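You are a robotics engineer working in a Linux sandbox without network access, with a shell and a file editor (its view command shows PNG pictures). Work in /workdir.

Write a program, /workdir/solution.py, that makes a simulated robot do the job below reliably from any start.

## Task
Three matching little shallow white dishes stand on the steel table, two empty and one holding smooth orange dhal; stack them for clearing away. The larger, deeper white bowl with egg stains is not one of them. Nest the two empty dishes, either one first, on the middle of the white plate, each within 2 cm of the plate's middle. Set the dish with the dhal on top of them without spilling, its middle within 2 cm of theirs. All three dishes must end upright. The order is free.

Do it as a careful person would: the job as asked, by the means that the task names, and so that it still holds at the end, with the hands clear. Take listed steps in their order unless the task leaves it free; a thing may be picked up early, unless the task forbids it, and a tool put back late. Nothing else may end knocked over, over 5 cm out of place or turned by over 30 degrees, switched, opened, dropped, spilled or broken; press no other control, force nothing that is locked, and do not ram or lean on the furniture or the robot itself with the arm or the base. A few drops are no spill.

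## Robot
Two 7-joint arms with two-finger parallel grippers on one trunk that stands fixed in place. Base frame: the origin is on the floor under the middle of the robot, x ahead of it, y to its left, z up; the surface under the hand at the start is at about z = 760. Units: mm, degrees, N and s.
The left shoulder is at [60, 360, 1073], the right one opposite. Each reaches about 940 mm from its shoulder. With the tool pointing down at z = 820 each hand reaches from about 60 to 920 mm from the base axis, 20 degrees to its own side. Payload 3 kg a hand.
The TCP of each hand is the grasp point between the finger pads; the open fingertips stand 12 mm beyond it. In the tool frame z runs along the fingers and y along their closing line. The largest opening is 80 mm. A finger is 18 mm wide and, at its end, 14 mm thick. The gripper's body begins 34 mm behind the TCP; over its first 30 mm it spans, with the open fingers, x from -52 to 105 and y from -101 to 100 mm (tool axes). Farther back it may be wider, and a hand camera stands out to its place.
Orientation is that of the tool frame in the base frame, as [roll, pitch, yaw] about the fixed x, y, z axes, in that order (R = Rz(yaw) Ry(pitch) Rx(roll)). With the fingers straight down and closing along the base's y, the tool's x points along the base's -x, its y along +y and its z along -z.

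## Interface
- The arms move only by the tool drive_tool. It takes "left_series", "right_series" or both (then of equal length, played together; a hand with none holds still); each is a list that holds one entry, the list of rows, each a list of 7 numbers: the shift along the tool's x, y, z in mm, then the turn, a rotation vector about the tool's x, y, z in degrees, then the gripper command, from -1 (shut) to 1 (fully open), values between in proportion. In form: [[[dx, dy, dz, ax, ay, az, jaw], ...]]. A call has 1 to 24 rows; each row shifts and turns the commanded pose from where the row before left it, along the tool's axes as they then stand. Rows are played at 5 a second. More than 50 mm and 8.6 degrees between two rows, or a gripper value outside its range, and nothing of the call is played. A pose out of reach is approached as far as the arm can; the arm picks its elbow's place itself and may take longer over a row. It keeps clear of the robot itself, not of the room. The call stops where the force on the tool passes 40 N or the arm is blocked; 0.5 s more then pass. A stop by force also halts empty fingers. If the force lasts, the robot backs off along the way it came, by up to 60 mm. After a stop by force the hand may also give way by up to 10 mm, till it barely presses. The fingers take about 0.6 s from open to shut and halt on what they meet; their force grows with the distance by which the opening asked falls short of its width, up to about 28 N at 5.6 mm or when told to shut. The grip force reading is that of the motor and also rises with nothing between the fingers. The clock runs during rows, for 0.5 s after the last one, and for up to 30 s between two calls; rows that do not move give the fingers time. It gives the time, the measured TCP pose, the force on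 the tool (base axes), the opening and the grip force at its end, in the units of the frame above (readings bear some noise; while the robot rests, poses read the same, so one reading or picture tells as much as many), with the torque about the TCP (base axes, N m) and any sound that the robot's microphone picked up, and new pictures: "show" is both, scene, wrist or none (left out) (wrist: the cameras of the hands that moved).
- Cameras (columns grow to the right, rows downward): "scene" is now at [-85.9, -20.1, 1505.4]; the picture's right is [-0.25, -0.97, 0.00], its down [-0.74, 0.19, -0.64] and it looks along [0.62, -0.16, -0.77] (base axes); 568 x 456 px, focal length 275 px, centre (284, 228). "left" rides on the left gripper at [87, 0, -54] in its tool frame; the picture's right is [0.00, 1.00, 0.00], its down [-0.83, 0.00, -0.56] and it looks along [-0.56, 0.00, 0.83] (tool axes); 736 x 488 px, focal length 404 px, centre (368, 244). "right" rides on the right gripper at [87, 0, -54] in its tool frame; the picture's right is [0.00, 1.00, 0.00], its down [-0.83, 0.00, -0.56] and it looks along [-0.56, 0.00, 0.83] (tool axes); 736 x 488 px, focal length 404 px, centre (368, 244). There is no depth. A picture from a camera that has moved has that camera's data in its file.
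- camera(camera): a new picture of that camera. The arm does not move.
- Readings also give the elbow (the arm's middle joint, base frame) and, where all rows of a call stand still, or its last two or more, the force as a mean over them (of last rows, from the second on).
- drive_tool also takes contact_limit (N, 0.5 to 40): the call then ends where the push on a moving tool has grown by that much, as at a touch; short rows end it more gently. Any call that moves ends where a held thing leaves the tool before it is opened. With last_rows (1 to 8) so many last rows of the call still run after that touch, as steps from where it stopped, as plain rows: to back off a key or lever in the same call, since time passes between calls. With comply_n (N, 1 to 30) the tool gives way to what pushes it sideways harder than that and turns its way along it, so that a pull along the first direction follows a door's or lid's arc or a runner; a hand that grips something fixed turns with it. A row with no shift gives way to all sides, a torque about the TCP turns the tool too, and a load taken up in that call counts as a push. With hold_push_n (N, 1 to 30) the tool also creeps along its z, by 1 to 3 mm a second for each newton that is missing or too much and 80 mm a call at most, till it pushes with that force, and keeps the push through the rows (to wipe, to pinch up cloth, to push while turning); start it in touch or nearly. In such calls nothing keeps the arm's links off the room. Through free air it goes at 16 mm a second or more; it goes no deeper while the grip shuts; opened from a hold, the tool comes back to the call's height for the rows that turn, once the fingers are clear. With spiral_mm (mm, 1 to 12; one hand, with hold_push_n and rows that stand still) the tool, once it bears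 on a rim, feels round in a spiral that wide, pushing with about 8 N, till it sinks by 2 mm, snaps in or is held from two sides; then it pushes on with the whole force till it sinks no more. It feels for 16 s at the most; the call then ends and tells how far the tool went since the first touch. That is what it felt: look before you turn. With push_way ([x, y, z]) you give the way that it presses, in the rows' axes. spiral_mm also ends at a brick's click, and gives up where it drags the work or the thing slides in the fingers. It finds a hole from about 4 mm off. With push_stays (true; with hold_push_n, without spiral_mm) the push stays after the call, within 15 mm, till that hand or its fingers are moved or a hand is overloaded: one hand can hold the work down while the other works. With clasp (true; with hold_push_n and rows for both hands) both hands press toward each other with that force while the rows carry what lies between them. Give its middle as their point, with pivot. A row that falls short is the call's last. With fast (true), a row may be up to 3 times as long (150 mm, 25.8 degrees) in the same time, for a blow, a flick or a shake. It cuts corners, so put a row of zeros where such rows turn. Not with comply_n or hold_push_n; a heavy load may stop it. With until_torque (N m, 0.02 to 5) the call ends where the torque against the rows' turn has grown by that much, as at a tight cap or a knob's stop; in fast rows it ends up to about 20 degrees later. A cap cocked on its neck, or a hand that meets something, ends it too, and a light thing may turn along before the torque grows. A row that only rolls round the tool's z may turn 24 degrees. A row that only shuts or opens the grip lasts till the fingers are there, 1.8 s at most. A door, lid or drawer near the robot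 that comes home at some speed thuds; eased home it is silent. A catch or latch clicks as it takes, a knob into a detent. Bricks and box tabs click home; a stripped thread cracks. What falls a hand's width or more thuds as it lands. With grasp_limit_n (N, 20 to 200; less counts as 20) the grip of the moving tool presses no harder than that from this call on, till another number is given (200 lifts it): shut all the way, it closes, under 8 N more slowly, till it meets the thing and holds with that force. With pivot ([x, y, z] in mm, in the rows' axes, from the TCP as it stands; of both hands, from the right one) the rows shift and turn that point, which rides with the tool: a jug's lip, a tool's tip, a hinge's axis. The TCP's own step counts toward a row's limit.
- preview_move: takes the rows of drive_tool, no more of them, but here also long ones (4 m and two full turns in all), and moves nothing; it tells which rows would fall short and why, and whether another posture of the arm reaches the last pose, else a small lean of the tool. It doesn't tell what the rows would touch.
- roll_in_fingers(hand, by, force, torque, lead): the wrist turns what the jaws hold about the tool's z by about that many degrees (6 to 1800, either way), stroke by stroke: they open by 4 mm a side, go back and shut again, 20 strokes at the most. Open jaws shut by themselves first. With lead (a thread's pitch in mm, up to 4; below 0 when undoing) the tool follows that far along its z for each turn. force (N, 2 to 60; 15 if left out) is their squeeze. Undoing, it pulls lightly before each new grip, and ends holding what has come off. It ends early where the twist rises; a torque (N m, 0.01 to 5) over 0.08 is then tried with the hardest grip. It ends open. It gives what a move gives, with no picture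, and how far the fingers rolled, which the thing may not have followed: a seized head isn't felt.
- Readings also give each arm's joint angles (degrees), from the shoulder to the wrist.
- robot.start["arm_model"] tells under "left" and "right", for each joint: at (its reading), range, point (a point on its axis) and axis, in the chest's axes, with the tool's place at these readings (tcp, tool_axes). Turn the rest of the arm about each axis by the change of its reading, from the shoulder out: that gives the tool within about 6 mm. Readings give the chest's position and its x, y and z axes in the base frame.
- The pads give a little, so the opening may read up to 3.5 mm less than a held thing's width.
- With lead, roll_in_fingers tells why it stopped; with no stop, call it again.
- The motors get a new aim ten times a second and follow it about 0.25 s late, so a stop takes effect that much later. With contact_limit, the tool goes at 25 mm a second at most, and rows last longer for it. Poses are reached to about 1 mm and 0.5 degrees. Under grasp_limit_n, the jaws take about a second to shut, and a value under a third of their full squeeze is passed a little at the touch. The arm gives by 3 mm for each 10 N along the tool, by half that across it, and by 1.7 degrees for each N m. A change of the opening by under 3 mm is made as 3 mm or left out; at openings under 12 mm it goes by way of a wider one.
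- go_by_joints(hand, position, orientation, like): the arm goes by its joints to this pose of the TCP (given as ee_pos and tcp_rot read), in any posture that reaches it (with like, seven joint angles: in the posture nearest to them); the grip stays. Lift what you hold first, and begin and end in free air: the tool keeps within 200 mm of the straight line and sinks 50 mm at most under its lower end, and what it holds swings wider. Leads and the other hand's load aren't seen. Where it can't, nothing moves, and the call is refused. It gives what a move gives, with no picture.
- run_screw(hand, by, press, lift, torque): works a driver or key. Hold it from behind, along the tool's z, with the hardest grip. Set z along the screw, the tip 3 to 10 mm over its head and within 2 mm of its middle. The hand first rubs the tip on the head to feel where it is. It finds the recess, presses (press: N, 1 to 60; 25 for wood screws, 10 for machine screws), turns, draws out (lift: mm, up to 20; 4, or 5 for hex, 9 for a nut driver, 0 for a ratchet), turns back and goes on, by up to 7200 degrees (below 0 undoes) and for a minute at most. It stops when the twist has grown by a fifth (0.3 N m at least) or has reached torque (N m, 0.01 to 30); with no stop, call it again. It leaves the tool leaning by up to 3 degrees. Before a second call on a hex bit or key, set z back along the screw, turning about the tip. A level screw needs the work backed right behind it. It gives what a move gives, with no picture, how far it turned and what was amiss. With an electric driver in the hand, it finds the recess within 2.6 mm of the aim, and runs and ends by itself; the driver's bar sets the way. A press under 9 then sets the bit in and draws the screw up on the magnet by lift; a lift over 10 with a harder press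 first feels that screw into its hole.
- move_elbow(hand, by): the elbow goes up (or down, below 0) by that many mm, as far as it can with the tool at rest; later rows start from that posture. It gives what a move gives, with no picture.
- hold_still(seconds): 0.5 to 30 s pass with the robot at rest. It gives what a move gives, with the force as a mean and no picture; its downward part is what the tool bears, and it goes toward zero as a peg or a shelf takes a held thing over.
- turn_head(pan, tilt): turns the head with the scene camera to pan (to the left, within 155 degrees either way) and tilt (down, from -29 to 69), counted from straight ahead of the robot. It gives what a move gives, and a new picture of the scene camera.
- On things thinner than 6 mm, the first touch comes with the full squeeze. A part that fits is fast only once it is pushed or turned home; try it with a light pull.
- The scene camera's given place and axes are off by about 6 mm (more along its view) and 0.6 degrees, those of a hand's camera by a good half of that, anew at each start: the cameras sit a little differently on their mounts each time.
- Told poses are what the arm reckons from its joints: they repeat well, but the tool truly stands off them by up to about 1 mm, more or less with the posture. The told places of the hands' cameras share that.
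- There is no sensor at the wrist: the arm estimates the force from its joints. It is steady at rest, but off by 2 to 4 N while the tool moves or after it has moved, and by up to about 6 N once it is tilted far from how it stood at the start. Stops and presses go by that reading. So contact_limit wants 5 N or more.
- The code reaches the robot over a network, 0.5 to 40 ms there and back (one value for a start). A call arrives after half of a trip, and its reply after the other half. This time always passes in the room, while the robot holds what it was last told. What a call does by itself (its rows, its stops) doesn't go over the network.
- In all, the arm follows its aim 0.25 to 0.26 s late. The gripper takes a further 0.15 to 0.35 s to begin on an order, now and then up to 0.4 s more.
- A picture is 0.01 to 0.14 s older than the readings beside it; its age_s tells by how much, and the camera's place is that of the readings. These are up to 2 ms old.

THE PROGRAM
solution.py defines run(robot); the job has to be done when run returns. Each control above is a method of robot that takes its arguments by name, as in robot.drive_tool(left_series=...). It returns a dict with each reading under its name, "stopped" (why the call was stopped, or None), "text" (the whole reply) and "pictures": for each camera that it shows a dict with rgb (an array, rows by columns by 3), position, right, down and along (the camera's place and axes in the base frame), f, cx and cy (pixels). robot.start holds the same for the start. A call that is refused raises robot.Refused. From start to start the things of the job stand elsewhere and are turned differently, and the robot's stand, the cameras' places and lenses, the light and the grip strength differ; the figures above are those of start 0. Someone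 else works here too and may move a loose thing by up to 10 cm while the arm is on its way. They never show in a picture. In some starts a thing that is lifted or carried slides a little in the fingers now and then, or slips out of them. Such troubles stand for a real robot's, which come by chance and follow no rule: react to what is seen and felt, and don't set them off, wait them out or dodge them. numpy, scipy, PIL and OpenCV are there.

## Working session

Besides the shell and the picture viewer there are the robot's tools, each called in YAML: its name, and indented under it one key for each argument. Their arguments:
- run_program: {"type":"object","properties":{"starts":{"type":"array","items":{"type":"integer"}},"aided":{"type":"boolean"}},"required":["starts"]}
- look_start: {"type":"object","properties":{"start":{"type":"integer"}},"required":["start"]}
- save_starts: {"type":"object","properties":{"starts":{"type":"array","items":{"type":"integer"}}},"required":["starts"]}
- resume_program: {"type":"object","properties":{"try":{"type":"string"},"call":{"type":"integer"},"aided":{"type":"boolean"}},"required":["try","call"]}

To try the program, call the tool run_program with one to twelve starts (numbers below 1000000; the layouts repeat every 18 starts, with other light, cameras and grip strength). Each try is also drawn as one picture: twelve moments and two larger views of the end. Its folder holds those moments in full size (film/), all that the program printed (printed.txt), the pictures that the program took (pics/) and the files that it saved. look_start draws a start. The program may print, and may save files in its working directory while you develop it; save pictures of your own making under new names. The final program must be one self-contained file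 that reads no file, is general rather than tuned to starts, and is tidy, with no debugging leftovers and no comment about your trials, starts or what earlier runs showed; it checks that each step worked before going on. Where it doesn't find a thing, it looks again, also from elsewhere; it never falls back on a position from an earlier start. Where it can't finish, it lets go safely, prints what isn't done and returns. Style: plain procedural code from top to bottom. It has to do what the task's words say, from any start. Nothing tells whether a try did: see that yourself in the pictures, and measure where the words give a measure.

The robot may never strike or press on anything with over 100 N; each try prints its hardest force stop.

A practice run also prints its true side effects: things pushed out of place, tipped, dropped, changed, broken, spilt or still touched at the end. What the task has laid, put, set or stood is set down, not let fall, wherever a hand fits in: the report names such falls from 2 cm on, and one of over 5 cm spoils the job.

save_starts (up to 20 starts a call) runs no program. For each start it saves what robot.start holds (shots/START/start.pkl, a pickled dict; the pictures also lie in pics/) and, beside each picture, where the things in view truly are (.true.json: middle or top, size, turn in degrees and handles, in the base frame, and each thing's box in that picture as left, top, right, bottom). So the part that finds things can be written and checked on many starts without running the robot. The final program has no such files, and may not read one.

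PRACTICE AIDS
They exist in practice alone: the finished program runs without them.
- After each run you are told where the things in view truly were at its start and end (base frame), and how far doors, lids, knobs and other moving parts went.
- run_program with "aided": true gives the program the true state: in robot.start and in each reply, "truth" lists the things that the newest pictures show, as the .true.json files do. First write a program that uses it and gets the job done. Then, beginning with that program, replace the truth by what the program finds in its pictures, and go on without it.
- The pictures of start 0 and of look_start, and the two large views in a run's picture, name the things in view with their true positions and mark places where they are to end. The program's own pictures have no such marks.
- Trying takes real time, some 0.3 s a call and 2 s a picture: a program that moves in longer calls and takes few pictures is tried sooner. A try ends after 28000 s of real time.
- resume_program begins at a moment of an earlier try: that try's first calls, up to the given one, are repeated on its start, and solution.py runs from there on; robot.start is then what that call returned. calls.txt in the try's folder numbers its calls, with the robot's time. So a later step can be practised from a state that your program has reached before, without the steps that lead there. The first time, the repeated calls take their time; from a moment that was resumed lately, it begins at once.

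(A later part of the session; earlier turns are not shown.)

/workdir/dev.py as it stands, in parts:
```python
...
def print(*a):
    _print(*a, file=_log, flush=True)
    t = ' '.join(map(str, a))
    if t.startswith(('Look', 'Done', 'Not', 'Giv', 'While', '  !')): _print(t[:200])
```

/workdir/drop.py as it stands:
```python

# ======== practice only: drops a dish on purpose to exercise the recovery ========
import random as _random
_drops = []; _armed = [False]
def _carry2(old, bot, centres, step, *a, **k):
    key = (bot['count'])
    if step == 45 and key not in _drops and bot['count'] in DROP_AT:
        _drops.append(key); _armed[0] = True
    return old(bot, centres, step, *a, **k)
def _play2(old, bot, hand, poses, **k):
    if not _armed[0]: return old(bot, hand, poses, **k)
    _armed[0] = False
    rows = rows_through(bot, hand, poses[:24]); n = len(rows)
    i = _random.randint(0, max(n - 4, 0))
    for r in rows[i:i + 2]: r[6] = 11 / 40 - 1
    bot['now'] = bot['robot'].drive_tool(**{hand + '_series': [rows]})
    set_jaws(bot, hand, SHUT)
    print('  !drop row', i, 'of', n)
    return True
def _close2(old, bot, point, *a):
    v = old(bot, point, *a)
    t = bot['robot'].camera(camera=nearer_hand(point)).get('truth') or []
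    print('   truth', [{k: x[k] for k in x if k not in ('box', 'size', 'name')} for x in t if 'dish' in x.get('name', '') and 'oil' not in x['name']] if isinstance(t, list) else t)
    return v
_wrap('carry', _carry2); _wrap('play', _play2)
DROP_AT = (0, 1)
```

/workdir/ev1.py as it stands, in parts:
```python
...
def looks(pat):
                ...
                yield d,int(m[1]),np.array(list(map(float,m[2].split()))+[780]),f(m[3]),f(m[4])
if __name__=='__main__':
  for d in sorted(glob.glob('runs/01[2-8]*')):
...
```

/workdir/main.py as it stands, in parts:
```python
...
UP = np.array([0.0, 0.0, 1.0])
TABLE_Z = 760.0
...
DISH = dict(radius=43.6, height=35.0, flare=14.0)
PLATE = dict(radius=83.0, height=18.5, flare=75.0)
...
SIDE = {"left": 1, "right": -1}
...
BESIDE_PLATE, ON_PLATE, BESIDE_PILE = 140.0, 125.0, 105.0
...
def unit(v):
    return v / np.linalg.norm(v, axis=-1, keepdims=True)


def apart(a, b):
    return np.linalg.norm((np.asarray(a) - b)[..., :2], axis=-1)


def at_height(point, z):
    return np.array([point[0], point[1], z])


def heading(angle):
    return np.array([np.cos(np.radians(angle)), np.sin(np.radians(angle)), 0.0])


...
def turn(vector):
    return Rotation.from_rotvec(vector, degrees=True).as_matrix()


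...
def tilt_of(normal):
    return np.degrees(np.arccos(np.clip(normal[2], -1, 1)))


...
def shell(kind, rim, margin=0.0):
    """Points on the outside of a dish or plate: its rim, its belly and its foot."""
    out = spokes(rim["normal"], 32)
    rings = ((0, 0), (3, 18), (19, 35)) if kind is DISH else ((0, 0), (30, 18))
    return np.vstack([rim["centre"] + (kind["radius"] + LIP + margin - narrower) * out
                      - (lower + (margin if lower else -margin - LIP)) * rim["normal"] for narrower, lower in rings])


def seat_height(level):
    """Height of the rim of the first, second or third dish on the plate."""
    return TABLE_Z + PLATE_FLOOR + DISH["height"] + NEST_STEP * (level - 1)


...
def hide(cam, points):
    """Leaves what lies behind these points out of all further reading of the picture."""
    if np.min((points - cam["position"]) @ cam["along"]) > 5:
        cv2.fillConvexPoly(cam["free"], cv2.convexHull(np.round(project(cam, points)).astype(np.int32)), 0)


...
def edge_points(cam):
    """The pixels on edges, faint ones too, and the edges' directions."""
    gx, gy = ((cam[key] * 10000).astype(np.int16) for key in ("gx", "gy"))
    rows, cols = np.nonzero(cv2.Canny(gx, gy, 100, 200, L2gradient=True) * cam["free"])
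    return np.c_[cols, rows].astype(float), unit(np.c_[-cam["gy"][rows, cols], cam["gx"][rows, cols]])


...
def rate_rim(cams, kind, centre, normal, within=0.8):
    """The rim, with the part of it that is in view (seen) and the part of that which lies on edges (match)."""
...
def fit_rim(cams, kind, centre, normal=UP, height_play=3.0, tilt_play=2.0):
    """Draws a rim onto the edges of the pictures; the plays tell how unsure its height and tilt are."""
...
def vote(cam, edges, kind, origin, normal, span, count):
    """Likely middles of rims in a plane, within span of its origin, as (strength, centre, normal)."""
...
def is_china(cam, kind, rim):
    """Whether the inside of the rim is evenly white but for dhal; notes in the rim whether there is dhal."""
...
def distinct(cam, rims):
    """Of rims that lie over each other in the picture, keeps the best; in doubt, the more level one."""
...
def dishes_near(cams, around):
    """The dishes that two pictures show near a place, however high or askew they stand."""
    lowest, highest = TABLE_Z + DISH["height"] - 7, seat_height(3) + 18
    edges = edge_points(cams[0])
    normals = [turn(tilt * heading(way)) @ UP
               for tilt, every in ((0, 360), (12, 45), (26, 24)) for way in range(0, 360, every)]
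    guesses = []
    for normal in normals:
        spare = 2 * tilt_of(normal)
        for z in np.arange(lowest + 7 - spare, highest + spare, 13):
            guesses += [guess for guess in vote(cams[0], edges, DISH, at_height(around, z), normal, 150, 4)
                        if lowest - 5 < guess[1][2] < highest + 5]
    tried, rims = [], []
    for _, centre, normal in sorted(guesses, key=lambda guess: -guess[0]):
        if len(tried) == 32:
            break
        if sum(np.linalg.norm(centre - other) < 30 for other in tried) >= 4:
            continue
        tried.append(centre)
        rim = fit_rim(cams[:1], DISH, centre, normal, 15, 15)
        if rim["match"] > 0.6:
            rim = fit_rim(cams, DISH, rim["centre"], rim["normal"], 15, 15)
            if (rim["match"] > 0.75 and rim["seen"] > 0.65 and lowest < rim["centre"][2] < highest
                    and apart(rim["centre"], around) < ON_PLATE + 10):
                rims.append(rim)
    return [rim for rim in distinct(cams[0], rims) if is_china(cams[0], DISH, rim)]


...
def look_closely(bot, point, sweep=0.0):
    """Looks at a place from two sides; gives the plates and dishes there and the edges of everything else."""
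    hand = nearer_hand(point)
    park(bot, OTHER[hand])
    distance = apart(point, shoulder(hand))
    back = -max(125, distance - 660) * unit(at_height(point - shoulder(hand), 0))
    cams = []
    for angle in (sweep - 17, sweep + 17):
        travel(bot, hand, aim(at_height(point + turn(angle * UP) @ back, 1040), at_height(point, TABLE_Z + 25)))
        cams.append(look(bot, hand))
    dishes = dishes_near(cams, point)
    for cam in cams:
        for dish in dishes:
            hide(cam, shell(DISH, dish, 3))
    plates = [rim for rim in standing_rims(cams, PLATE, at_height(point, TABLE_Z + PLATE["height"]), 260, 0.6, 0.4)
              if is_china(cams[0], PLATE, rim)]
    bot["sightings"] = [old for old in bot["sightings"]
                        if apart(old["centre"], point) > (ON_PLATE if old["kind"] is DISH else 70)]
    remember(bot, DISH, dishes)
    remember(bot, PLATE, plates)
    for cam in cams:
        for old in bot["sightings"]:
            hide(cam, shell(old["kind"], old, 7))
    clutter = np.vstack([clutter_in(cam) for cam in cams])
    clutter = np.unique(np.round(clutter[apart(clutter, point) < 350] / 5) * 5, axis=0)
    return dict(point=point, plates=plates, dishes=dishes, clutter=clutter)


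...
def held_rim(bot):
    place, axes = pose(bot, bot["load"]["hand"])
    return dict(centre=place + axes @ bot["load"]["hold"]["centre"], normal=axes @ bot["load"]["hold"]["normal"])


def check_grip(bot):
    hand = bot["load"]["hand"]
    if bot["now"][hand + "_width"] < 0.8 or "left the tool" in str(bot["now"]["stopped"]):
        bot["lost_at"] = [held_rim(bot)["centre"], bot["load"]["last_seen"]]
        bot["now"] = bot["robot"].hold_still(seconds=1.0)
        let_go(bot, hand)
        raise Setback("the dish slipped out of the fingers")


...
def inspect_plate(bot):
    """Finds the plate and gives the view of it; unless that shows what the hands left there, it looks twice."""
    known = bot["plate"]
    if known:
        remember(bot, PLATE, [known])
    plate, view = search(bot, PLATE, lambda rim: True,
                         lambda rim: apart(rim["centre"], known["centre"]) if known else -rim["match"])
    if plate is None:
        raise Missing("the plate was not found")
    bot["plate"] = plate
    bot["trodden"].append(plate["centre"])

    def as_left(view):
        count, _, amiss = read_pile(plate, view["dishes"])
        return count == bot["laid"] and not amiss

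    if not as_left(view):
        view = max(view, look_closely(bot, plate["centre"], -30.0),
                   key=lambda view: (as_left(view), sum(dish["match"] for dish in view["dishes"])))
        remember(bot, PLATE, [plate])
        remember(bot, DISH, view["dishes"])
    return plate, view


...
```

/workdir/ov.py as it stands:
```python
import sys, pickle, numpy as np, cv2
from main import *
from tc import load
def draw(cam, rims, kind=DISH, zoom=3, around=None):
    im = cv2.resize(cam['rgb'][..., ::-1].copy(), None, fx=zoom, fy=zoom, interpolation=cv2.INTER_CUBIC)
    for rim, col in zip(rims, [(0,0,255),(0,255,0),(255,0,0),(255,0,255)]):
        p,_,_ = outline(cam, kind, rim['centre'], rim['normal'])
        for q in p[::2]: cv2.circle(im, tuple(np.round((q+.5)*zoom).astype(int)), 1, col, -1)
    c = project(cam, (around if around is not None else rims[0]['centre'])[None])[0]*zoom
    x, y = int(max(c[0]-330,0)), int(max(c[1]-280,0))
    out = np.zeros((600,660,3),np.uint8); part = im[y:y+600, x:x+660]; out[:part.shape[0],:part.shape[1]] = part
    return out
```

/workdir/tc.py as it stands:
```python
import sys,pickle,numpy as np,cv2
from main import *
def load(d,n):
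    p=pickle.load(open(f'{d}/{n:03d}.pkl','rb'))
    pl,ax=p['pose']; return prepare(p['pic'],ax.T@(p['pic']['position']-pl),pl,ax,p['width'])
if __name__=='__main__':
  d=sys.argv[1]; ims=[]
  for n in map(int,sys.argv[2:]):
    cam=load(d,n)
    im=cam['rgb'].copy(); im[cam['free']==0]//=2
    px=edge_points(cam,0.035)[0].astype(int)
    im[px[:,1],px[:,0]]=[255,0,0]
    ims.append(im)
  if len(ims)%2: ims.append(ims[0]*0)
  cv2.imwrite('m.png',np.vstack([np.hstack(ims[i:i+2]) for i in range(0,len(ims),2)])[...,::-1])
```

```bash
cd /workdir && grep "close" runs/016_start30/log.txt | cut -c1-170 | tail -4; cat > ev4.py <<'EOF'
import main, sys, time
from ov import *
from ev1 import looks
from multiprocessing import Pool
np.set_printoptions(precision=1, suppress=True, linewidth=200)
cv2.setNumThreads(1)
def settle(cams, centre, normal):
    rim = fit_rim(cams, DISH, centre, normal, 15, 15)
    for _ in range(3):
        if not 0.45 < rim["match"] < 0.95: break
        rim = fit_rim(cams, DISH, rim["centre"], rim["normal"], 15, 15)
    return rim
def new_near(cams, around):
    lowest, highest = TABLE_Z + DISH["height"] - 7, seat_height(3) + 18
    edges = edge_points(cams[0])
    normals = [turn(tilt * heading(way)) @ UP
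               for tilt, every in ((0, 360), (11, 45), (21, 24), (30, 20)) for way in range(0, 360, every)]
    guesses = []
    for normal in normals:
        spare = 2 * tilt_of(normal)
        for z in np.arange(lowest + 7 - spare, highest + spare, 13):
            guesses += [guess for guess in vote(cams[0], edges, DISH, at_height(around, z), normal, 150, 4)
                        if lowest - 5 < guess[1][2] < highest + 5]
    guesses.sort(key=lambda guess: -guess[0])
    rated = [rate_rim(cams, DISH, centre, normal, 2.5) for _, centre, normal in guesses[:400]]
    tried, rims = [], []
    for guess in sorted(rated, key=lambda guess: -guess["match"]):
        if len(tried) < 20 and sum(np.linalg.norm(guess["centre"] - other) < 30 for other in tried) < 4:
            tried.append(guess["centre"])
            rim = fit_rim(cams[:1], DISH, guess["centre"], guess["normal"], 15, 15)
            rim = settle(cams, rim["centre"], rim["normal"])
            if (rim["match"] > 0.75 and rim["seen"] > 0.65 and lowest < rim["centre"][2] < highest
                    and apart(rim["centre"], around) < ON_PLATE + 10):
                rims.append(rim)
    return [rim for rim in distinct(cams[0], rims) if is_china(cams[0], DISH, rim)]
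def f(r): return f"{r['centre']}/{tilt_of(r['normal']):.0f} m{r['match']:.2f}"
def one(a):
    d,n,pt,P,D=a
    cams=[load(d,n-1),load(d,n)]
    t=time.process_time(); A=dishes_near(cams,pt); t1=time.process_time(); B=new_near(cams,pt); t2=time.process_time()
    same=len(A)==len(B) and all(min(np.linalg.norm(a['centre']-b['centre'])+abs(a['match']-b['match'])*30 for b in B)<3 for a in A)
    return same,f"{d[5:]} {n} {[f(r) for r in A]} | {[f(r) for r in B]}",t1-t,t2-t1
if __name__=='__main__':
    L=sum([list(looks(p)) for p in sys.argv[1:]],[])
    R=Pool(8).map(one,L,1)
    for r in R:
        if not r[0]: print(r[1])
    print(len(R),np.mean([r[2:] for r in R],0))
EOF
nproc; OMP_NUM_THREADS=1 OPENBLAS_NUM_THREADS=1 timeout 570 python3 ev4.py '021_start28' '016_start30' '016_start21'
```

```text
t104.8 #22 close [889. 191.] P ['[780.4  -0.2 778. ]/0 m1.00 s0.60'] D ['[884.2 187.3 792.4]/1 m0.95 s1.00'] cpu2.2
t140.7 #30 close [779.  -1.] P ['[778.8  -1.3 781.2]/1 m0.92 s1.00'] D ['[779.2   3.3 802.2]/1 m1.00 s1.00'] cpu1.8
t196.4 #40 close [ 630. -866.] P [] D [] cpu1.5
t214.2 #44 close [ 637. -887.] P [] D [] cpu1.4
2
021_start28 30 [] | ['[735.9  -5.6 819.1]/22 m0.99']
021_start28 32 ['[734.7  -5.7 820.4]/23 m0.96'] | []
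40 [2.8 6.4]
```

```bash
cd /workdir && cat > ev5.py <<'EOF'
from ev4 import *
def dbg(d,n,around,true):
    cams=[load(d,n-1),load(d,n)]
    lowest, highest = TABLE_Z + DISH["height"] - 7, seat_height(3) + 18
    edges = edge_points(cams[0])
    normals = [turn(tilt * heading(way)) @ UP for tilt, every in ((0, 360), (11, 45), (21, 24), (30, 20)) for way in range(0, 360, every)]
    guesses = []
    for normal in normals:
        spare = 2 * tilt_of(normal)
        for z in np.arange(lowest + 7 - spare, highest + spare, 13):
            guesses += [guess for guess in vote(cams[0], edges, DISH, at_height(around, z), normal, 150, 4) if lowest - 5 < guess[1][2] < highest + 5]
    guesses.sort(key=lambda guess: -guess[0])
    rated = [rate_rim(cams, DISH, centre, normal, 2.5) for _, centre, normal in guesses]
    order=np.argsort([-r['match'] for r in rated]); rank=np.argsort(order)
    print(d,n,len(guesses),'top',[round(rated[i]['match'],2) for i in order[:30:3]])
    t=fit_rim(cams,DISH,true['centre'],true['normal'],15,15); print('true',f(t),t['seen'],is_china(cams[0],DISH,t),rate_rim(cams,DISH,t['centre'],t['normal'],2.5)['match'])
    for i,(s,c,nn) in enumerate(guesses):
        da=np.degrees(np.arccos(nn@t['normal']))
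        if np.linalg.norm(c-t['centre'])<18 and da<14:
            r=fit_rim(cams[:1],DISH,c,nn,15,15); r2=settle(cams,r['centre'],r['normal']); r3=settle(cams,c,nn)
            print(i,rank[i],f'{s:.1f} {rated[i]["match"]:.2f}',c-t['centre'],f'{da:.0f}',f"{r['match']:.2f} {r2['match']:.2f} {r3['match']:.2f}")
    return cams,t
T=dict(centre=np.array([735.9,-5.6,819.1]),normal=unit(np.array([.27,.27,.92])))
dbg('runs/021_start28',30,np.array([694,-33,780.]),T)
dbg('runs/021_start28',32,np.array([694,-33,780.]),T)
cams=[load('runs/016_start30',k) for k in (29,30)]
best=[]
for x,y,w in product(range(850,890,8),range(20,90,8),(20,40,60)):
    r=rate_rim(cams,DISH,np.array([x,y,803.]),turn(28*heading(w+90))@UP,2.5); best.append(r)
best=max((settle(cams,r['centre'],r['normal']) for r in sorted(best,key=lambda r:-r['match'])[:8]),key=lambda r:r['match'])
cams,t=dbg('runs/016_start30',30,np.array([779,-1,780.]),best)
cv2.imwrite('m.png',np.hstack([draw(c,[t],zoom=2) for c in cams]))
EOF
python3 ev5.py
```

```text
runs/021_start28 30 1106 top [np.float64(0.75), np.float64(0.73), np.float64(0.71), np.float64(0.7), np.float64(0.7), np.float64(0.68), np.float64(0.67), np.float64(0.67), np.float64(0.66), np.float64(0.66)]
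true [735.9  -5.6 819.1]/22 m0.99 1.0 True 0.9992584537429796
9 1 8.2 0.74 [ 7.8  2.2 -8.6] 4 0.98 0.99 0.99
29 0 7.2 0.75 [-3.7 -4.6 -2.5] 11 0.70 0.56 0.56
45 220 6.7 0.54 [  4.1   1.3 -17.4] 11 0.59 0.53 0.53
86 22 5.9 0.67 [ 5.8 -0.6 -9.7] 8 0.71 0.99 0.99
120 58 5.6 0.62 [  4.2  -2.1 -14.3] 12 0.66 0.61 0.62
122 40 5.6 0.64 [  8.6   1.1 -10.4] 6 0.98 0.99 0.99
178 805 5.3 0.39 [-1.   3.1  5.4] 6 0.87 0.99 0.98
257 200 4.9 0.55 [-9.8 -2.1 -0.2] 12 0.74 0.55 0.56
291 11 4.8 0.70 [-1.7 -1.6  7.8] 4 0.76 0.99 0.99
293 511 4.8 0.47 [  5.6   2.6 -12.5] 10 0.65 0.99 0.99
379 31 4.5 0.65 [-8.  -6.8  9.6] 6 0.71 0.99 0.99
388 76 4.5 0.60 [-13.4  -1.6  10.4] 4 0.71 0.62 0.65
645 170 3.8 0.56 [  5.4  -1.8 -16.4] 13 0.61 0.63 0.61
660 625 3.8 0.44 [3.1 1.7 8.2] 13 0.46 0.43 0.37
661 761 3.8 0.40 [-11.1  -0.6   9.6] 8 0.98 0.99 0.99
675 283 3.7 0.52 [-10.1  -3.6   0.7] 13 0.62 0.67 0.68
692 845 3.7 0.38 [4.  3.3 8.3] 11 0.48 0.48 0.40
816 518 3.4 0.47 [-7.8 -4.  13.4] 12 0.47 0.51 0.36
836 852 3.4 0.38 [-10.5   2.6   8.5] 10 0.65 0.99 0.99
runs/021_start28 32 1072 top [np.float64(0.8), np.float64(0.71), np.float64(0.7), np.float64(0.68), np.float64(0.68), np.float64(0.67), np.float64(0.66), np.float64(0.65), np.float64(0.65), np.float64(0.64)]
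true [734.7  -5.7 820.4]/23 m0.96 1.0 True 0.9490572593963995
0 0 9.2 0.80 [ 7.2  0.5 -8.8] 4 0.97 0.96 0.96
4 1 8.2 0.80 [ 3.5 -2.3 -8.8] 8 0.80 0.96 0.97
10 131 7.8 0.57 [  5.4  -3.9 -14.8] 12 0.76 0.70 0.69
16 313 7.6 0.51 [-2.7 -0.1 -2.6] 12 0.69 0.61 0.61
23 519 7.3 0.46 [0.2 3.2 4.2] 6 0.94 0.96 0.96
49 23 6.5 0.65 [ 11.9  -2.7 -11.6] 6 0.79 0.96 0.96
73 6 6.1 0.70 [-2.6 -2.5 -4. ] 12 0.76 0.62 0.61
89 143 5.9 0.56 [-8.3  1.4  6.9] 8 0.89 0.96 0.96
101 132 5.8 0.57 [  1.1  -5.2 -14.6] 13 0.71 0.72 0.65
108 157 5.7 0.56 [-9.  -1.7 -1.5] 13 0.76 0.69 0.63
123 377 5.5 0.49 [-8.6  2.4  7.2] 4 0.67 0.97 0.96
154 240 5.2 0.53 [  3.7  -1.1 -11.1] 10 0.76 0.97 0.97
173 188 5.0 0.55 [3.3 3.4 7.4] 12 0.56 0.50 0.50
237 208 4.7 0.54 [-12.7   1.8  10.5] 12 0.68 0.59 0.63
279 730 4.6 0.42 [11.3 -0.1 -3.7] 12 0.51 0.53 0.54
291 470 4.5 0.47 [-0.1  0.8  3.2] 10 0.67 0.97 0.97
292 301 4.5 0.51 [ 3.3 -0.1  9.9] 12 0.70 0.54 0.50
351 148 4.3 0.56 [11.2  1.5 -6.5] 12 0.60 0.96 0.96
417 536 4.1 0.46 [ 0.8 -1.7  9.5] 13 0.68 0.56 0.56
runs/016_start30 30 1107 top [np.float64(0.96), np.float64(0.73), np.float64(0.72), np.float64(0.71), np.float64(0.71), np.float64(0.7), np.float64(0.69), np.float64(0.69), np.float64(0.68), np.float64(0.67)]
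true [874.1  21.2 803.1]/29 m0.39 1.0 False 0.43596732116174464
```

View /workdir/m.png

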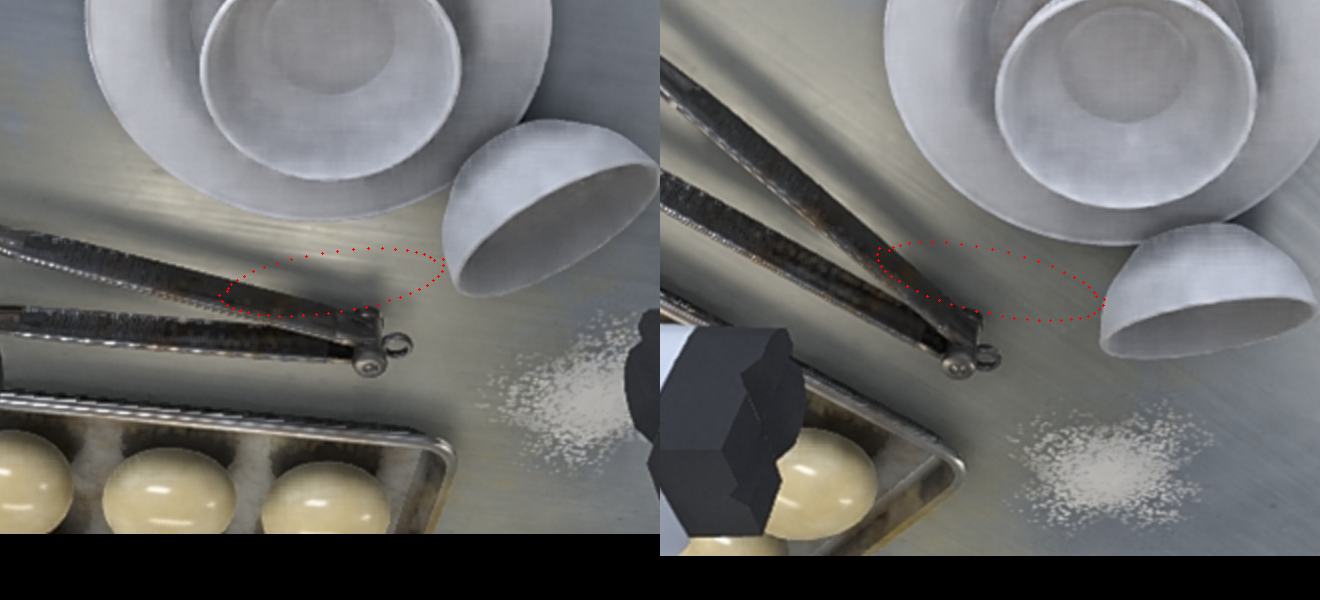

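```bash
cd /workdir && cat > ev6.py <<'EOF'
import ev4
from ev4 import *
old=ev4.distinct
def dis(cam,rims):
    for r in rims: print('  ',f(r),r['normal']*100,is_china(cam,DISH,r))
    return old(cam,rims)
ev4.distinct=dis
print([f(r) for r in new_near([load('runs/021_start28',k) for k in (31,32)],np.array([694,-33,780.]))])
cams=[load('runs/016_start30',k) for k in (29,30)]
print([f(r) for r in new_near(cams,np.array([779,-1,780.]))])
best=[]
for x,y,w in product(range(820,880,8),range(60,130,8),(20,40,60,80)):
    r=rate_rim(cams,DISH,np.array([x,y,803.]),turn(28*heading(w+90))@UP,2.5); best.append(r)
best=max((settle(cams,r['centre'],r['normal']) for r in sorted(best,key=lambda r:-r['match'])[:8]),key=lambda r:r['match'])
print(f(best),best['normal']*100,is_china(cams[0],DISH,best))
EOF
python3 ev6.py
```

```text
   [734.7  -5.7 820.4]/23 m0.96 [27.4 27.2 92.3] True
   [734.7  -5.7 820.4]/23 m0.96 [27.5 27.2 92.2] True
['[734.7  -5.7 820.4]/23 m0.96']
   [779.2   3.3 802.2]/1 m1.00 [ -0.9   0.5 100. ] True
   [779.2   3.3 802.2]/1 m1.00 [ -0.9   0.5 100. ] True
   [779.2   3.3 802.2]/1 m1.00 [ -0.9   0.5 100. ] True
   [779.2   3.3 802.2]/1 m1.00 [ -0.9   0.5 100. ] True
   [779.2   3.3 802.2]/1 m1.00 [ -0.9   0.5 100. ] True
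['[779.2   3.3 802.2]/1 m1.00']
[832.9 101.5 803.7]/30 m0.96 [24.6 42.8 87. ] True
```

```bash
cd /workdir && cat > ev7.py <<'EOF'
from ev4 import *
import pickle
def cases():
    out=[]
    for p in ('014*','016*','020*','021*'):
        for d,n,pt,P,D in looks(p):
            if any(t>=8 and m>0.85 for c,t,m,s,dh in D):
                cams=[load(d,n-1),load(d,n)]
                for c,t,m,s,dh in D:
                    if t>=8:
                        r=max((fit_rim(cams,DISH,c,turn(t*heading(w))@UP,5,15) for w in range(0,360,15)),key=lambda r:r['match'])
                        out.append((d,n,pt,r))
    out.append(('runs/021_start28',30,np.array([694,-33,780.]),dict(centre=np.array([735.9,-5.6,819.1]),normal=unit(np.array([.27,.27,.92])),match=1)))
    out.append(('runs/016_start30',30,np.array([779,-1,780.]),dict(centre=np.array([832.9,101.5,803.7]),normal=unit(np.array([.246,.428,.87])),match=1)))
    return out
C=cases(); pickle.dump(C,open('cases.pkl','wb'))
for d,n,pt,r in C: print(d,n,f(r))
EOF
python3 ev7.py
cat > ev8.py <<'EOF'
from ev4 import *
import pickle
def make(grid,ntry,mode,per=4):
  def near(cams, around):
    lowest, highest = TABLE_Z + DISH["height"] - 7, seat_height(3) + 18
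    normals = [turn(tilt * heading(way)) @ UP for tilt, every in grid for way in range(0, 360, every)]
    rims=[]
    for cam in (cams if mode=='both' else cams[:1]):
        edges = edge_points(cam)
        guesses = []
        for normal in normals:
            spare = 2 * tilt_of(normal)
            for z in np.arange(lowest + 7 - spare, highest + spare, 13):
                guesses += [guess for guess in vote(cam, edges, DISH, at_height(around, z), normal, 150, 4)
                            if lowest - 5 < guess[1][2] < highest + 5]
        guesses.sort(key=lambda guess: -guess[0])
        tried=[]
        for _,centre,normal in guesses:
            if len(tried) < ntry and sum(np.linalg.norm(centre - other) < 30 for other in tried) < per:
                tried.append(centre)
                rim = fit_rim([cam], DISH, centre, normal, 15, 15)
                if rim['match']>0.6:
                    rim = settle(cams, rim["centre"], rim["normal"])
                    if (rim["match"] > 0.75 and rim["seen"] > 0.65 and lowest < rim["centre"][2] < highest and apart(rim["centre"], around) < ON_PLATE + 10):
                        rims.append(rim)
    return [rim for rim in distinct(cams[0], rims) if is_china(cams[0], DISH, rim)]
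  return near
G1=((0,360),(12,45),(26,24)); G2=((0, 360), (11, 45), (21, 24), (30, 20))
M=dict(old=dishes_near,new=new_near,g2=make(G2,32,'one'),g2p8=make(G2,40,'one',8),both=make(G1,24,'both'),both2=make(G2,24,'both'))
def one(a):
    k,(d,n,pt,r),j=a
    cams=[load(d,n-1),load(d,n)]; t=time.process_time()
    R=M[k](cams,pt+np.array([j*.7,-j*1.3,0]))
    return any(np.linalg.norm(x['centre']-r['centre'])<5 for x in R),time.process_time()-t
if __name__=='__main__':
    C=pickle.load(open('cases.pkl','rb'))
    for k in sys.argv[1:]:
        R=np.array(Pool(2).map(one,[(k,c,j) for c in C for j in (0,1)],1))
        print(k,R[:,0].reshape(-1,2).sum(1).astype(int),R[:,0].mean().round(2),R[:,1].mean().round(1),flush=True)
EOF
OMP_NUM_THREADS=1 OPENBLAS_NUM_THREADS=1 timeout 540 python3 ev8.py old g2 g2p8 both
```

```text
runs/016_start19 12 [765.3  25.4 802.3]/24 m0.96
runs/016_start19 29 [672.7 -17.1 803.4]/24 m0.99
runs/016_start21 12 [728.6  20.6 814.3]/9 m0.99
runs/016_start21 39 [715.1  20.3 815. ]/9 m1.00
runs/021_start23 59 [738.9 -23.8 800.6]/26 m0.97
runs/021_start23 61 [738.8 -23.3 800. ]/25 m0.98
runs/021_start26 12 [609.2 497.7 806. ]/13 m0.97
runs/021_start26 14 [610.3 497.2 802.5]/12 m0.97
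runs/021_start28 12 [585.8   8.2 803. ]/30 m0.99
runs/021_start28 14 [586.    8.3 803. ]/30 m1.00
runs/021_start28 32 [734.7  -5.7 820.4]/23 m0.96
runs/021_start31 45 [607.5 -83.5 795.6]/7 m1.00
runs/021_start48 12 [795.6  24.9 805.7]/14 m1.00
runs/021_start48 14 [796.2  23.7 805.5]/12 m0.97
runs/021_start48 38 [742.   41.5 822.1]/35 m1.00
runs/021_start48 40 [742.1  40.5 820.1]/36 m0.95
runs/021_start28 30 [735.9  -5.6 819.1]/23 m1.00
runs/016_start30 30 [832.9 101.5 803.7]/30 m1.00
old [2 2 2 2 2 2 2 2 2 2 2 2 2 2 2 2 0 0] 0.89 2.5
g2 [2 2 2 2 2 2 2 2 2 2 2 2 2 2 2 2 2 0] 0.94 5.3
g2p8 [2 2 2 2 2 2 2 2 2 2 2 2 2 2 2 2 2 0] 0.94 6.5
both [2 2 2 2 2 2 2 2 2 2 2 2 2 2 2 2 2 0] 0.94 6.3
```

```bash
cd /workdir && python3 - <<'EOF'
s = open('main.py').read()
def rep(a, b):
    global s
    assert s.count(a) == 1, (s.count(a), a)
    s = s.replace(a, b)
rep('''((0, 360), (12, 45), (26, 24))''', '''((0, 360), (11, 45), (21, 24), (30, 20))''')
rep('''        if rim["match"] > 0.6:
            rim = fit_rim(cams, DISH, rim["centre"], rim["normal"], 15, 15)
            if (rim["match"] > 0.75 and rim["seen"] > 0.65 and lowest < rim["centre"][2] < highest
                    and apart(rim["centre"], around) < ON_PLATE + 10):
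                rims.append(rim)
''', '''        if rim["match"] < 0.6:
            continue
        for _ in range(4):
            rim = fit_rim(cams, DISH, rim["centre"], rim["normal"], 15, 15)
            if not 0.45 < rim["match"] < 0.95:
                break
        if (rim["match"] > 0.75 and rim["seen"] > 0.65 and lowest < rim["centre"][2] < highest
                and apart(rim["centre"], around) < ON_PLATE + 10):
            rims.append(rim)
''')
rep('''    for angle in (sweep - 17, sweep + 17):
''', '''    for angle in sweep * SIDE[hand] + np.array([-17, 17]):
''')
rep('''    """Looks at a place from two sides; gives the plates and dishes there and the edges of everything else."""
''', '''    """Looks at a place from two sides; gives the plates and dishes there and the edges of everything else.

    A sweep takes both views that far round the place, toward the other hand's side.
    """
''')
rep('''look_closely(bot, plate["centre"], -30.0)''', '''look_closely(bot, plate["centre"], 40.0)''')
rep('''        for old in bot["sightings"]:
            hide(cam, shell(old["kind"], old, 7))
''', '''        for old in bot["sightings"]:
            hide(cam, shell(old["kind"], old, 7))
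        if bot["plate"]:
            hide(cam, shell(PLATE, bot["plate"], 7))
''')
rep('''        bot["lost_at"] = [held_rim(bot)["centre"], bot["load"]["last_seen"]]
''', '''        bot["lost_at"] = [held_rim(bot)["centre"], bot["load"]["last_seen"]]
        bot["laid"] = None
''')
open('main.py', 'w').write(s)
EOF
sed -i 's/^DROP_AT = .*/DROP_AT = (0, 1)/; s/i = _random.randint(0, max(n - 4, 0))/i = _random.randint(1, max(n - 3, 1))/' drop.py; cat main.py dev.py drop.py > solution.py
```

```text
(no output)
```

run_program:
  starts: [66,24,29,32,33,35,36,37]
  aided: true

```text
start 66: the program ran to its end; ended at 309 s after 179 calls; force stops 0; side effects: none; picture: runs/022_start66/film.png
truly, at the start (base frame, mm): dhal dish middle [884.0, 187.0, 778.0], turned -93.0 degrees; used plate middle [780.0, 0.0, 770.0], turned -90.0 degrees; dhal dish middle [587.0, 98.0, 778.0], turned -155.0 degrees; dhal dish middle [584.0, -310.0, 778.0], turned 65.0 degrees; egg middle [554.0, 562.0, 856.0], turned 1.0 degrees; egg middle [574.0, 543.0, 820.0], turned -7.0 degrees; dough crumb middle [720.0, 365.0, 761.0], turned -90.0 degrees; egg middle [649.0, 531.0, 785.0], turned 173.0 degrees; egg middle [691.0, 519.0, 785.0], turned 87.0 degrees; egg middle [612.0, 594.0, 820.0], turned 135.0 degrees; egg middle [583.0, 621.0, 840.0], turned -20.0 degrees; egg middle [629.0, 573.0, 785.0], turned 149.0 degrees; egg middle [677.0, 569.0, 786.0], turned -135.0 degrees; steel basin middle [653.0, 611.0, 822.0], turned -90.0 degrees; egg middle [728.0, 560.0, 785.0], turned 119.0 degrees; oil brush middle [800.0, -295.0, 766.0], turned -78.0 degrees
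truly, at the end (base frame, mm): dhal dish middle [780.0, 2.0, 804.0], turned -117.0 degrees; used plate middle [780.0, 0.0, 770.0], turned -90.0 degrees; dhal dish middle [778.0, -1.0, 784.0], turned -168.0 degrees; dhal dish middle [779.0, 3.0, 824.0], turned 63.0 degrees; egg middle [554.0, 562.0, 856.0], turned 1.0 degrees; egg middle [583.0, 621.0, 840.0], turned -20.0 degrees; egg middle [612.0, 594.0, 820.0], turned 135.0 degrees; steel turner middle [600.0, -550.0, 770.0], turned -90.0 degrees; egg middle [615.0, 659.0, 820.0], turned -18.0 degrees; steel basin middle [653.0, 611.0, 822.0], turned -90.0 degrees
Looking again: the dish is no longer where it was
  !drop row 3 of 6
Looking again: the dish slipped out of the fingers
Looking again: the dish is no longer where it was
  !drop row 4 of 7
Looking again: the dish slipped out of the fingers
Done: the three dishes are stacked on the plate, the dhal on top.

start 24: the program ran to its end; ended at 355 s after 227 calls; force stops 0; side effects: none; picture: runs/022_start24/film.png
truly, at the start (base frame, mm): dhal dish middle [759.0, 72.0, 778.0], turned -140.0 degrees; used plate middle [740.0, -144.0, 770.0], turned 114.0 degrees; dhal dish middle [519.0, -7.0, 778.0], turned 29.0 degrees; dhal dish middle [495.0, -385.0, 778.0], turned -8.0 degrees; dough crumb middle [670.0, 265.0, 761.0], turned -90.0 degrees; dough crumb middle [691.0, 264.0, 761.0], turned -90.0 degrees; oil brush middle [750.0, -395.0, 766.0], turned -78.0 degrees; egg middle [504.0, 462.0, 856.0], turned 1.0 degrees; egg middle [599.0, 431.0, 785.0], turned 173.0 degrees; steel turner middle [550.0, -650.0, 770.0], turned -90.0 degrees; egg middle [562.0, 494.0, 820.0], turned 135.0 degrees; egg middle [627.0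, 469.0, 786.0], turned -135.0 degrees; egg middle [579.0, 473.0, 785.0], turned 149.0 degrees; egg middle [678.0, 460.0, 785.0], turned 119.0 degrees; egg middle [534.0, 521.0, 840.0], turned -20.0 degrees; steel basin middle [604.0, 511.0, 822.0], turned -90.0 degrees
truly, at the end (base frame, mm): dhal dish middle [740.0, -145.0, 784.0], turned -129.0 degrees; used plate middle [740.0, -144.0, 770.0], turned 114.0 degrees; dhal dish middle [739.0, -145.0, 804.0], turned 22.0 degrees; dhal dish middle [739.0, -145.0, 824.0], turned 37.0 degrees; egg middle [504.0, 462.0, 856.0], turned 1.0 degrees; egg middle [534.0, 521.0, 840.0], turned -20.0 degrees; egg middle [562.0, 494.0, 820.0], turned 135.0 degrees; egg middle [522.0, 583.0, 826.0], turned 90.0 degrees; egg middle [565.0, 559.0, 820.0], turned -18.0 degrees; egg middle [559.0, 609.0, 827.0], turned 163.0 degrees; egg middle [579.0, 473.0, 785.0], turned 149.0 degrees; steel basin middle [604.0, 511.0, 822.0], turned -90.0 degrees; egg middle [599.0, 431.0, 785.0], turned 173.0 degrees; steel turner middle [550.0, -650.0, 770.0], turned -90.0 degrees; egg middle [611.0, 579.0, 822.0], turned 93.0 degrees; egg middle [603.0, 514.0, 786.0], turned 80.0 degrees
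  !drop row 2 of 6
Looking again: the dish slipped out of the fingers
  !drop row 4 of 7
Looking again: the dish slipped out of the fingers
Done: the three dishes are stacked on the plate, the dhal on top.

start 29: the program ran to its end; ended at 327 s after 215 calls; force stops 0; side effects: none; picture: runs/022_start29/film.png
truly, at the start (base frame, mm): dhal dish middle [696.0, 73.0, 778.0], turned -164.0 degrees; used plate middle [751.0, -101.0, 770.0], turned -178.0 degrees; dhal dish middle [515.0, 2.0, 778.0], turned 9.0 degrees; dhal dish middle [513.0, -389.0, 778.0], turned -143.0 degrees; dough crumb middle [670.0, 265.0, 761.0], turned -90.0 degrees; egg middle [504.0, 462.0, 856.0], turned 1.0 degrees; dough crumb middle [691.0, 264.0, 761.0], turned -90.0 degrees; egg middle [599.0, 431.0, 785.0], turned 173.0 degrees; egg middle [562.0, 494.0, 820.0], turned 135.0 degrees; egg middle [579.0, 473.0, 785.0], turned 149.0 degrees; egg middle [534.0, 521.0, 840.0], turned -20.0 degrees; egg middle [627.0, 469.0, 786.0], turned -135.0 degrees; egg middle [678.0, 460.0, 785.0], turned 119.0 degrees; steel basin middle [604.0, 511.0, 822.0], turned -90.0 degrees; steel turner middle [550.0, -650.0, 770.0], turned -90.0 degrees; oil brush middle [750.0, -395.0, 766.0], turned -78.0 degrees
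truly, at the end (base frame, mm): dhal dish middle [751.0, -102.0, 784.0], turned -174.0 degrees; used plate middle [751.0, -101.0, 770.0], turned -178.0 degrees; dhal dish middle [752.0, -102.0, 804.0], turned 0.0 degrees; dhal dish middle [753.0, -102.0, 824.0], turned -97.0 degrees; egg middle [504.0, 462.0, 856.0], turned 1.0 degrees; egg middle [534.0, 521.0, 840.0], turned -20.0 degrees; egg middle [562.0, 494.0, 820.0], turned 135.0 degrees; egg middle [522.0, 583.0, 826.0], turned 90.0 degrees; egg middle [565.0, 559.0, 820.0], turned -18.0 degrees; egg middle [559.0, 609.0, 827.0], turned 163.0 degrees; egg middle [579.0, 473.0, 785.0], turned 149.0 degrees; steel basin middle [604.0, 511.0, 822.0], turned -90.0 degrees; egg middle [599.0, 431.0, 785.0], turned 173.0 degrees; steel turner middle [550.0, -650.0, 770.0], turned -90.0 degrees; egg middle [611.0, 579.0, 822.0], turned 93.0 degrees; egg middle [603.0, 514.0, 786.0], turned 80.0 degrees
  !drop row 3 of 6
Looking again: the dish slipped out of the fingers
  !drop row 3 of 7
Looking again: the dish slipped out of the fingers
Done: the three dishes are stacked on the plate, the dhal on top.

start 32: the program ran to its end; ended at 263 s after 154 calls; force stops 0; side effects: none; picture: runs/022_start32/film.png
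truly, at the start (base frame, mm): dhal dish middle [830.0, 224.0, 778.0], turned 125.0 degrees; used plate middle [671.0, -26.0, 770.0], turned -179.0 degrees; dhal dish middle [479.0, 125.0, 778.0], turned -142.0 degrees; dhal dish middle [500.0, -59.0, 778.0], turned 62.0 degrees; dough crumb middle [620.0, 365.0, 761.0], turned -90.0 degrees; dough crumb middle [641.0, 364.0, 761.0], turned -90.0 degrees; oil brush middle [700.0, -295.0, 766.0], turned -78.0 degrees; fried crumb middle [695.0, 421.0, 761.0], turned -90.0 degrees; egg middle [591.0, 519.0, 785.0], turned 87.0 degrees; steel tongs middle [845.0, -76.0, 775.0], turned -93.0 degrees; egg middle [454.0, 562.0, 856.0], turned 1.0 degrees; egg middle [549.0, 531.0, 785.0], turned 173.0 degrees; square steel pan middle [790.0, 476.0, 810.0], turned -124.0 degrees; steel oil dish middle [840.0, -290.0, 784.0], turned -90.0 degrees; egg middle [628.0, 560.0, 785.0], turned 119.0 degrees; egg middle [577.0, 569.0, 786.0], turned -135.0 degrees
truly, at the end (base frame, mm): dhal dish middle [670.0, -24.0, 784.0], turned 137.0 degrees; used plate middle [671.0, -26.0, 770.0], turned -179.0 degrees; dhal dish middle [670.0, -26.0, 804.0], turned -113.0 degrees; dhal dish middle [670.0, -25.0, 824.0], turned 47.0 degrees; egg middle [454.0, 562.0, 856.0], turned 1.0 degrees; egg middle [484.0, 621.0, 840.0], turned -20.0 degrees; egg middle [449.0, 640.0, 823.0], turned -55.0 degrees; egg middle [513.0, 594.0, 820.0], turned 135.0 degrees; steel turner middle [500.0, -550.0, 770.0], turned -90.0 degrees; egg middle [472.0, 683.0, 826.0], turned 90.0 degrees; steel basin middle [554.0, 611.0, 822.0], turned -90.0 degrees; egg middle [515.0, 659.0, 820.0], turned -18.0 degrees; egg middle [577.0, 569.0, 786.0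], turned -135.0 degrees; egg middle [553.0, 614.0, 786.0], turned 80.0 degrees; egg middle [509.0, 709.0, 827.0], turned 163.0 degrees; dough crumb middle [620.0, 365.0, 761.0], turned -90.0 degrees
  !drop row 2 of 6
Looking again: the dish slipped out of the fingers
  !drop row 1 of 7
Done: the three dishes are stacked on the plate, the dhal on top.

start 33: the program ran to its end; ended at 409 s after 262 calls; force stops 0; side effects: none; picture: runs/022_start33/film.png
truly, at the start (base frame, mm): dhal dish middle [844.0, 174.0, 778.0], turned -105.0 degrees; used plate middle [730.0, 0.0, 770.0], turned -90.0 degrees; dhal dish middle [567.0, 85.0, 778.0], turned 135.0 degrees; dhal dish middle [513.0, -222.0, 778.0], turned -31.0 degrees; dough crumb middle [670.0, 365.0, 761.0], turned -90.0 degrees; dough crumb middle [691.0, 364.0, 761.0], turned -90.0 degrees; oil brush middle [750.0, -295.0, 766.0], turned -78.0 degrees; egg middle [504.0, 562.0, 856.0], turned 1.0 degrees; egg middle [641.0, 519.0, 785.0], turned 87.0 degrees; fried crumb middle [745.0, 421.0, 761.0], turned -90.0 degrees; egg middle [599.0, 531.0, 785.0], turned 173.0 degrees; egg middle [563.0, 594.0, 820.0], turned 135.0 degrees; egg middle [627.0, 569.0, 786.0], turned -135.0 degrees; egg middle [678.0, 560.0, 785.0], turned 119.0 degrees; egg middle [579.0, 573.0, 785.0], turned 149.0 degrees; steel turner middle [550.0, -550.0, 770.0], turned -90.0 degrees
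truly, at the end (base frame, mm): dhal dish middle [724.0, -1.0, 784.0], turned -120.0 degrees; used plate middle [730.0, -1.0, 770.0], turned -90.0 degrees; dhal dish middle [723.0, 1.0, 804.0], turned 147.0 degrees; dhal dish middle [725.0, 1.0, 824.0], turned -107.0 degrees; egg middle [504.0, 562.0, 856.0], turned 1.0 degrees; egg middle [534.0, 621.0, 840.0], turned -20.0 degrees; egg middle [563.0, 594.0, 820.0], turned 135.0 degrees; steel turner middle [550.0, -550.0, 770.0], turned -90.0 degrees; egg middle [522.0, 683.0, 826.0], turned 90.0 degrees; egg middle [599.0, 531.0, 785.0], turned 173.0 degrees; steel basin middle [604.0, 611.0, 822.0], turned -90.0 degrees; egg middle [641.0, 519.0, 785.0], turned 87.0 degrees; egg middle [627.0, 569.0, 786.0], turned -135.0 degrees; egg middle [603.0, 614.0, 786.0], turned 80.0 degrees; egg middle [611.0, 679.0, 822.0], turned 93.0 degrees
  !drop row 1 of 6
Looking again: the dish slipped out of the fingers
Looking again: the dish slid in the fingers
  !drop row 3 of 7
Looking again: the dish slipped out of the fingers
Done: the three dishes are stacked on the plate, the dhal on top.

start 35: the program ran to its end; ended at 315 s after 211 calls; force stops 0; side effects: none; picture: runs/022_start35/film.png
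truly, at the start (base frame, mm): dhal dish middle [847.0, 58.0, 778.0], turned -109.0 degrees; used plate middle [780.0, -100.0, 770.0], turned -90.0 degrees; dhal dish middle [553.0, -35.0, 778.0], turned -35.0 degrees; dhal dish middle [611.0, -200.0, 778.0], turned -73.0 degrees; egg middle [554.0, 462.0, 856.0], turned 1.0 degrees; egg middle [574.0, 443.0, 820.0], turned -7.0 degrees; dough crumb middle [720.0, 265.0, 761.0], turned -90.0 degrees; egg middle [612.0, 494.0, 820.0], turned 135.0 degrees; egg middle [583.0, 521.0, 840.0], turned -20.0 degrees; egg middle [629.0, 473.0, 785.0], turned 149.0 degrees; egg middle [677.0, 469.0, 786.0], turned -135.0 degrees; oil brush middle [800.0, -395.0, 766.0], turned -78.0 degrees; steel basin middle [653.0, 511.0, 822.0], turned -90.0 degrees; steel turner middle [600.0, -650.0, 770.0], turned -90.0 degrees; egg middle [728.0, 460.0, 785.0], turned 119.0 degrees; egg middle [653.0, 514.0, 786.0], turned 80.0 degrees
truly, at the end (base frame, mm): dhal dish middle [779.0, -100.0, 784.0], turned -109.0 degrees; used plate middle [780.0, -100.0, 770.0], turned -90.0 degrees; dhal dish middle [780.0, -100.0, 804.0], turned -51.0 degrees; dhal dish middle [780.0, -100.0, 824.0], turned -74.0 degrees; egg middle [554.0, 462.0, 856.0], turned 1.0 degrees; egg middle [583.0, 521.0, 840.0], turned -20.0 degrees; egg middle [572.0, 583.0, 826.0], turned 90.0 degrees; egg middle [612.0, 494.0, 820.0], turned 135.0 degrees; egg middle [615.0, 559.0, 820.0], turned -18.0 degrees; egg middle [608.0, 609.0, 827.0], turned 163.0 degrees; steel basin middle [653.0, 511.0, 822.0], turned -90.0 degrees; egg middle [649.0, 431.0, 785.0], turned 173.0 degrees; steel turner middle [600.0, -650.0, 770.0], turned -90.0 degrees; egg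 middle [660.0, 579.0, 822.0], turned 93.0 degrees; egg middle [653.0, 514.0, 786.0], turned 80.0 degrees; egg middle [660.0, 620.0, 838.0], turned -32.0 degrees
  !drop row 2 of 6
Looking again: the dish slipped out of the fingers
  !drop row 3 of 7
Looking again: the dish slipped out of the fingers
Done: the three dishes are stacked on the plate, the dhal on top.

start 36: the program ran to its end; ended at 324 s after 169 calls; force stops 0; side effects: none; picture: runs/022_start36/film.png
truly, at the start (base frame, mm): dhal dish middle [843.0, 167.0, 778.0], turned -19.0 degrees; used plate middle [720.0, 0.0, 770.0], turned -91.0 degrees; dhal dish middle [542.0, 96.0, 778.0], turned 122.0 degrees; dhal dish middle [644.0, -267.0, 778.0], turned 105.0 degrees; egg middle [504.0, 512.0, 856.0], turned 1.0 degrees; dough crumb middle [670.0, 315.0, 761.0], turned -90.0 degrees; oil brush middle [750.0, -345.0, 766.0], turned -78.0 degrees; egg middle [562.0, 544.0, 820.0], turned 135.0 degrees; egg middle [534.0, 571.0, 840.0], turned -20.0 degrees; egg middle [627.0, 519.0, 786.0], turned -135.0 degrees; steel basin middle [604.0, 561.0, 822.0], turned -90.0 degrees; egg middle [678.0, 510.0, 785.0], turned 119.0 degrees; egg middle [603.0, 564.0, 786.0], turned 80.0 degrees; egg middle [565.0, 609.0, 820.0], turned -18.0 degrees; egg middle [658.0, 551.0, 785.0], turned 64.0 degrees
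truly, at the end (base frame, mm): dhal dish middle [755.0, 55.0, 808.0], turned -21.0 degrees; used plate middle [720.0, 0.0, 770.0], turned -91.0 degrees; dhal dish middle [721.0, -2.0, 784.0], turned 126.0 degrees; dhal dish middle [644.0, -267.0, 778.0], turned 105.0 degrees; egg middle [504.0, 512.0, 856.0], turned 1.0 degrees; egg middle [534.0, 571.0, 840.0], turned -20.0 degrees; egg middle [562.0, 544.0, 820.0], turned 135.0 degrees; egg middle [565.0, 609.0, 820.0], turned -18.0 degrees; steel basin middle [604.0, 561.0, 822.0], turned -90.0 degrees; steel turner middle [550.0, -600.0, 770.0], turned -90.0 degrees; egg middle [559.0, 659.0, 827.0], turned 163.0 degrees; egg middle [603.0, 564.0, 786.0], turned 80.0 degrees; egg middle [627.0, 519.0, 786.0], turned -135.0 degrees; egg middle [611.0, 629.0, 822.0], turned 93.0 degrees; egg middle [595.0, 607.0, 785.0], turned 103.0 degrees; egg middle [610.0, 670.0, 838.0], turned -32.0 degrees
truly, parts that move: kitchen scale tare button slides from 0 (shut) to 2 (open) mm: -0 at the start, -0 to -0 on the way, -0 at the end
  !drop row 2 of 6
Looking again: the dish slipped out of the fingers
  !drop row 4 of 7
Looking again: the dish slipped out of the fingers
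Giving up: the next dish was not found
Not done: 1 of the three dishes were seen standing as they should on the plate.

start 37: the program ran to its end; ended at 293 s after 167 calls; force stops 0; side effects: none; picture: runs/022_start37/film.png
truly, at the start (base frame, mm): dhal dish middle [821.0, 146.0, 778.0], turned 166.0 degrees; used plate middle [762.0, -96.0, 770.0], turned 85.0 degrees; dhal dish middle [518.0, 105.0, 778.0], turned -8.0 degrees; dhal dish middle [510.0, -129.0, 778.0], turned -7.0 degrees; dough crumb middle [670.0, 315.0, 761.0], turned -90.0 degrees; oil brush middle [750.0, -345.0, 766.0], turned -78.0 degrees; dough crumb middle [691.0, 314.0, 761.0], turned -90.0 degrees; egg middle [504.0, 512.0, 856.0], turned 1.0 degrees; steel tongs middle [895.0, -126.0, 775.0], turned -93.0 degrees; steel oil dish middle [890.0, -340.0, 784.0], turned -90.0 degrees; egg middle [562.0, 544.0, 820.0], turned 135.0 degrees; egg middle [579.0, 523.0, 785.0], turned 149.0 degrees; egg middle [627.0, 519.0, 786.0], turned -135.0 degrees; egg middle [534.0, 571.0, 840.0], turned -20.0 degrees; egg middle [678.0, 510.0, 785.0], turned 119.0 degrees; steel basin middle [604.0, 561.0, 822.0], turned -90.0 degrees
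truly, at the end (base frame, mm): dhal dish middle [761.0, -96.0, 784.0], turned 142.0 degrees; used plate middle [762.0, -96.0, 770.0], turned 85.0 degrees; dhal dish middle [760.0, -93.0, 804.0], turned -15.0 degrees; dhal dish middle [759.0, -93.0, 824.0], turned 23.0 degrees; egg middle [504.0, 512.0, 856.0], turned 1.0 degrees; egg middle [534.0, 571.0, 840.0], turned -20.0 degrees; egg middle [562.0, 544.0, 820.0], turned 135.0 degrees; egg middle [522.0, 633.0, 826.0], turned 90.0 degrees; steel turner middle [550.0, -600.0, 770.0], turned -90.0 degrees; egg middle [565.0, 609.0, 820.0], turned -18.0 degrees; steel basin middle [604.0, 561.0, 822.0], turned -90.0 degrees; egg middle [559.0, 659.0, 827.0], turned 163.0 degrees; egg middle [603.0, 564.0, 786.0], turned 80.0 degrees; egg middle [627.0, 519.0, 786.0], turned -135.0 degrees; egg middle [611.0, 629.0, 822.0], turned 93.0 degrees; egg middle [610.0, 670.0, 838.0], turned -32.0 degrees
Looking again: the dish is no longer where it was
  !drop row 3 of 6
Looking again: the dish slipped out of the fingers
  !drop row 4 of 7
Looking again: the dish slipped out of the fingers
Done: the three dishes are stacked on the plate, the dhal on top.
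```

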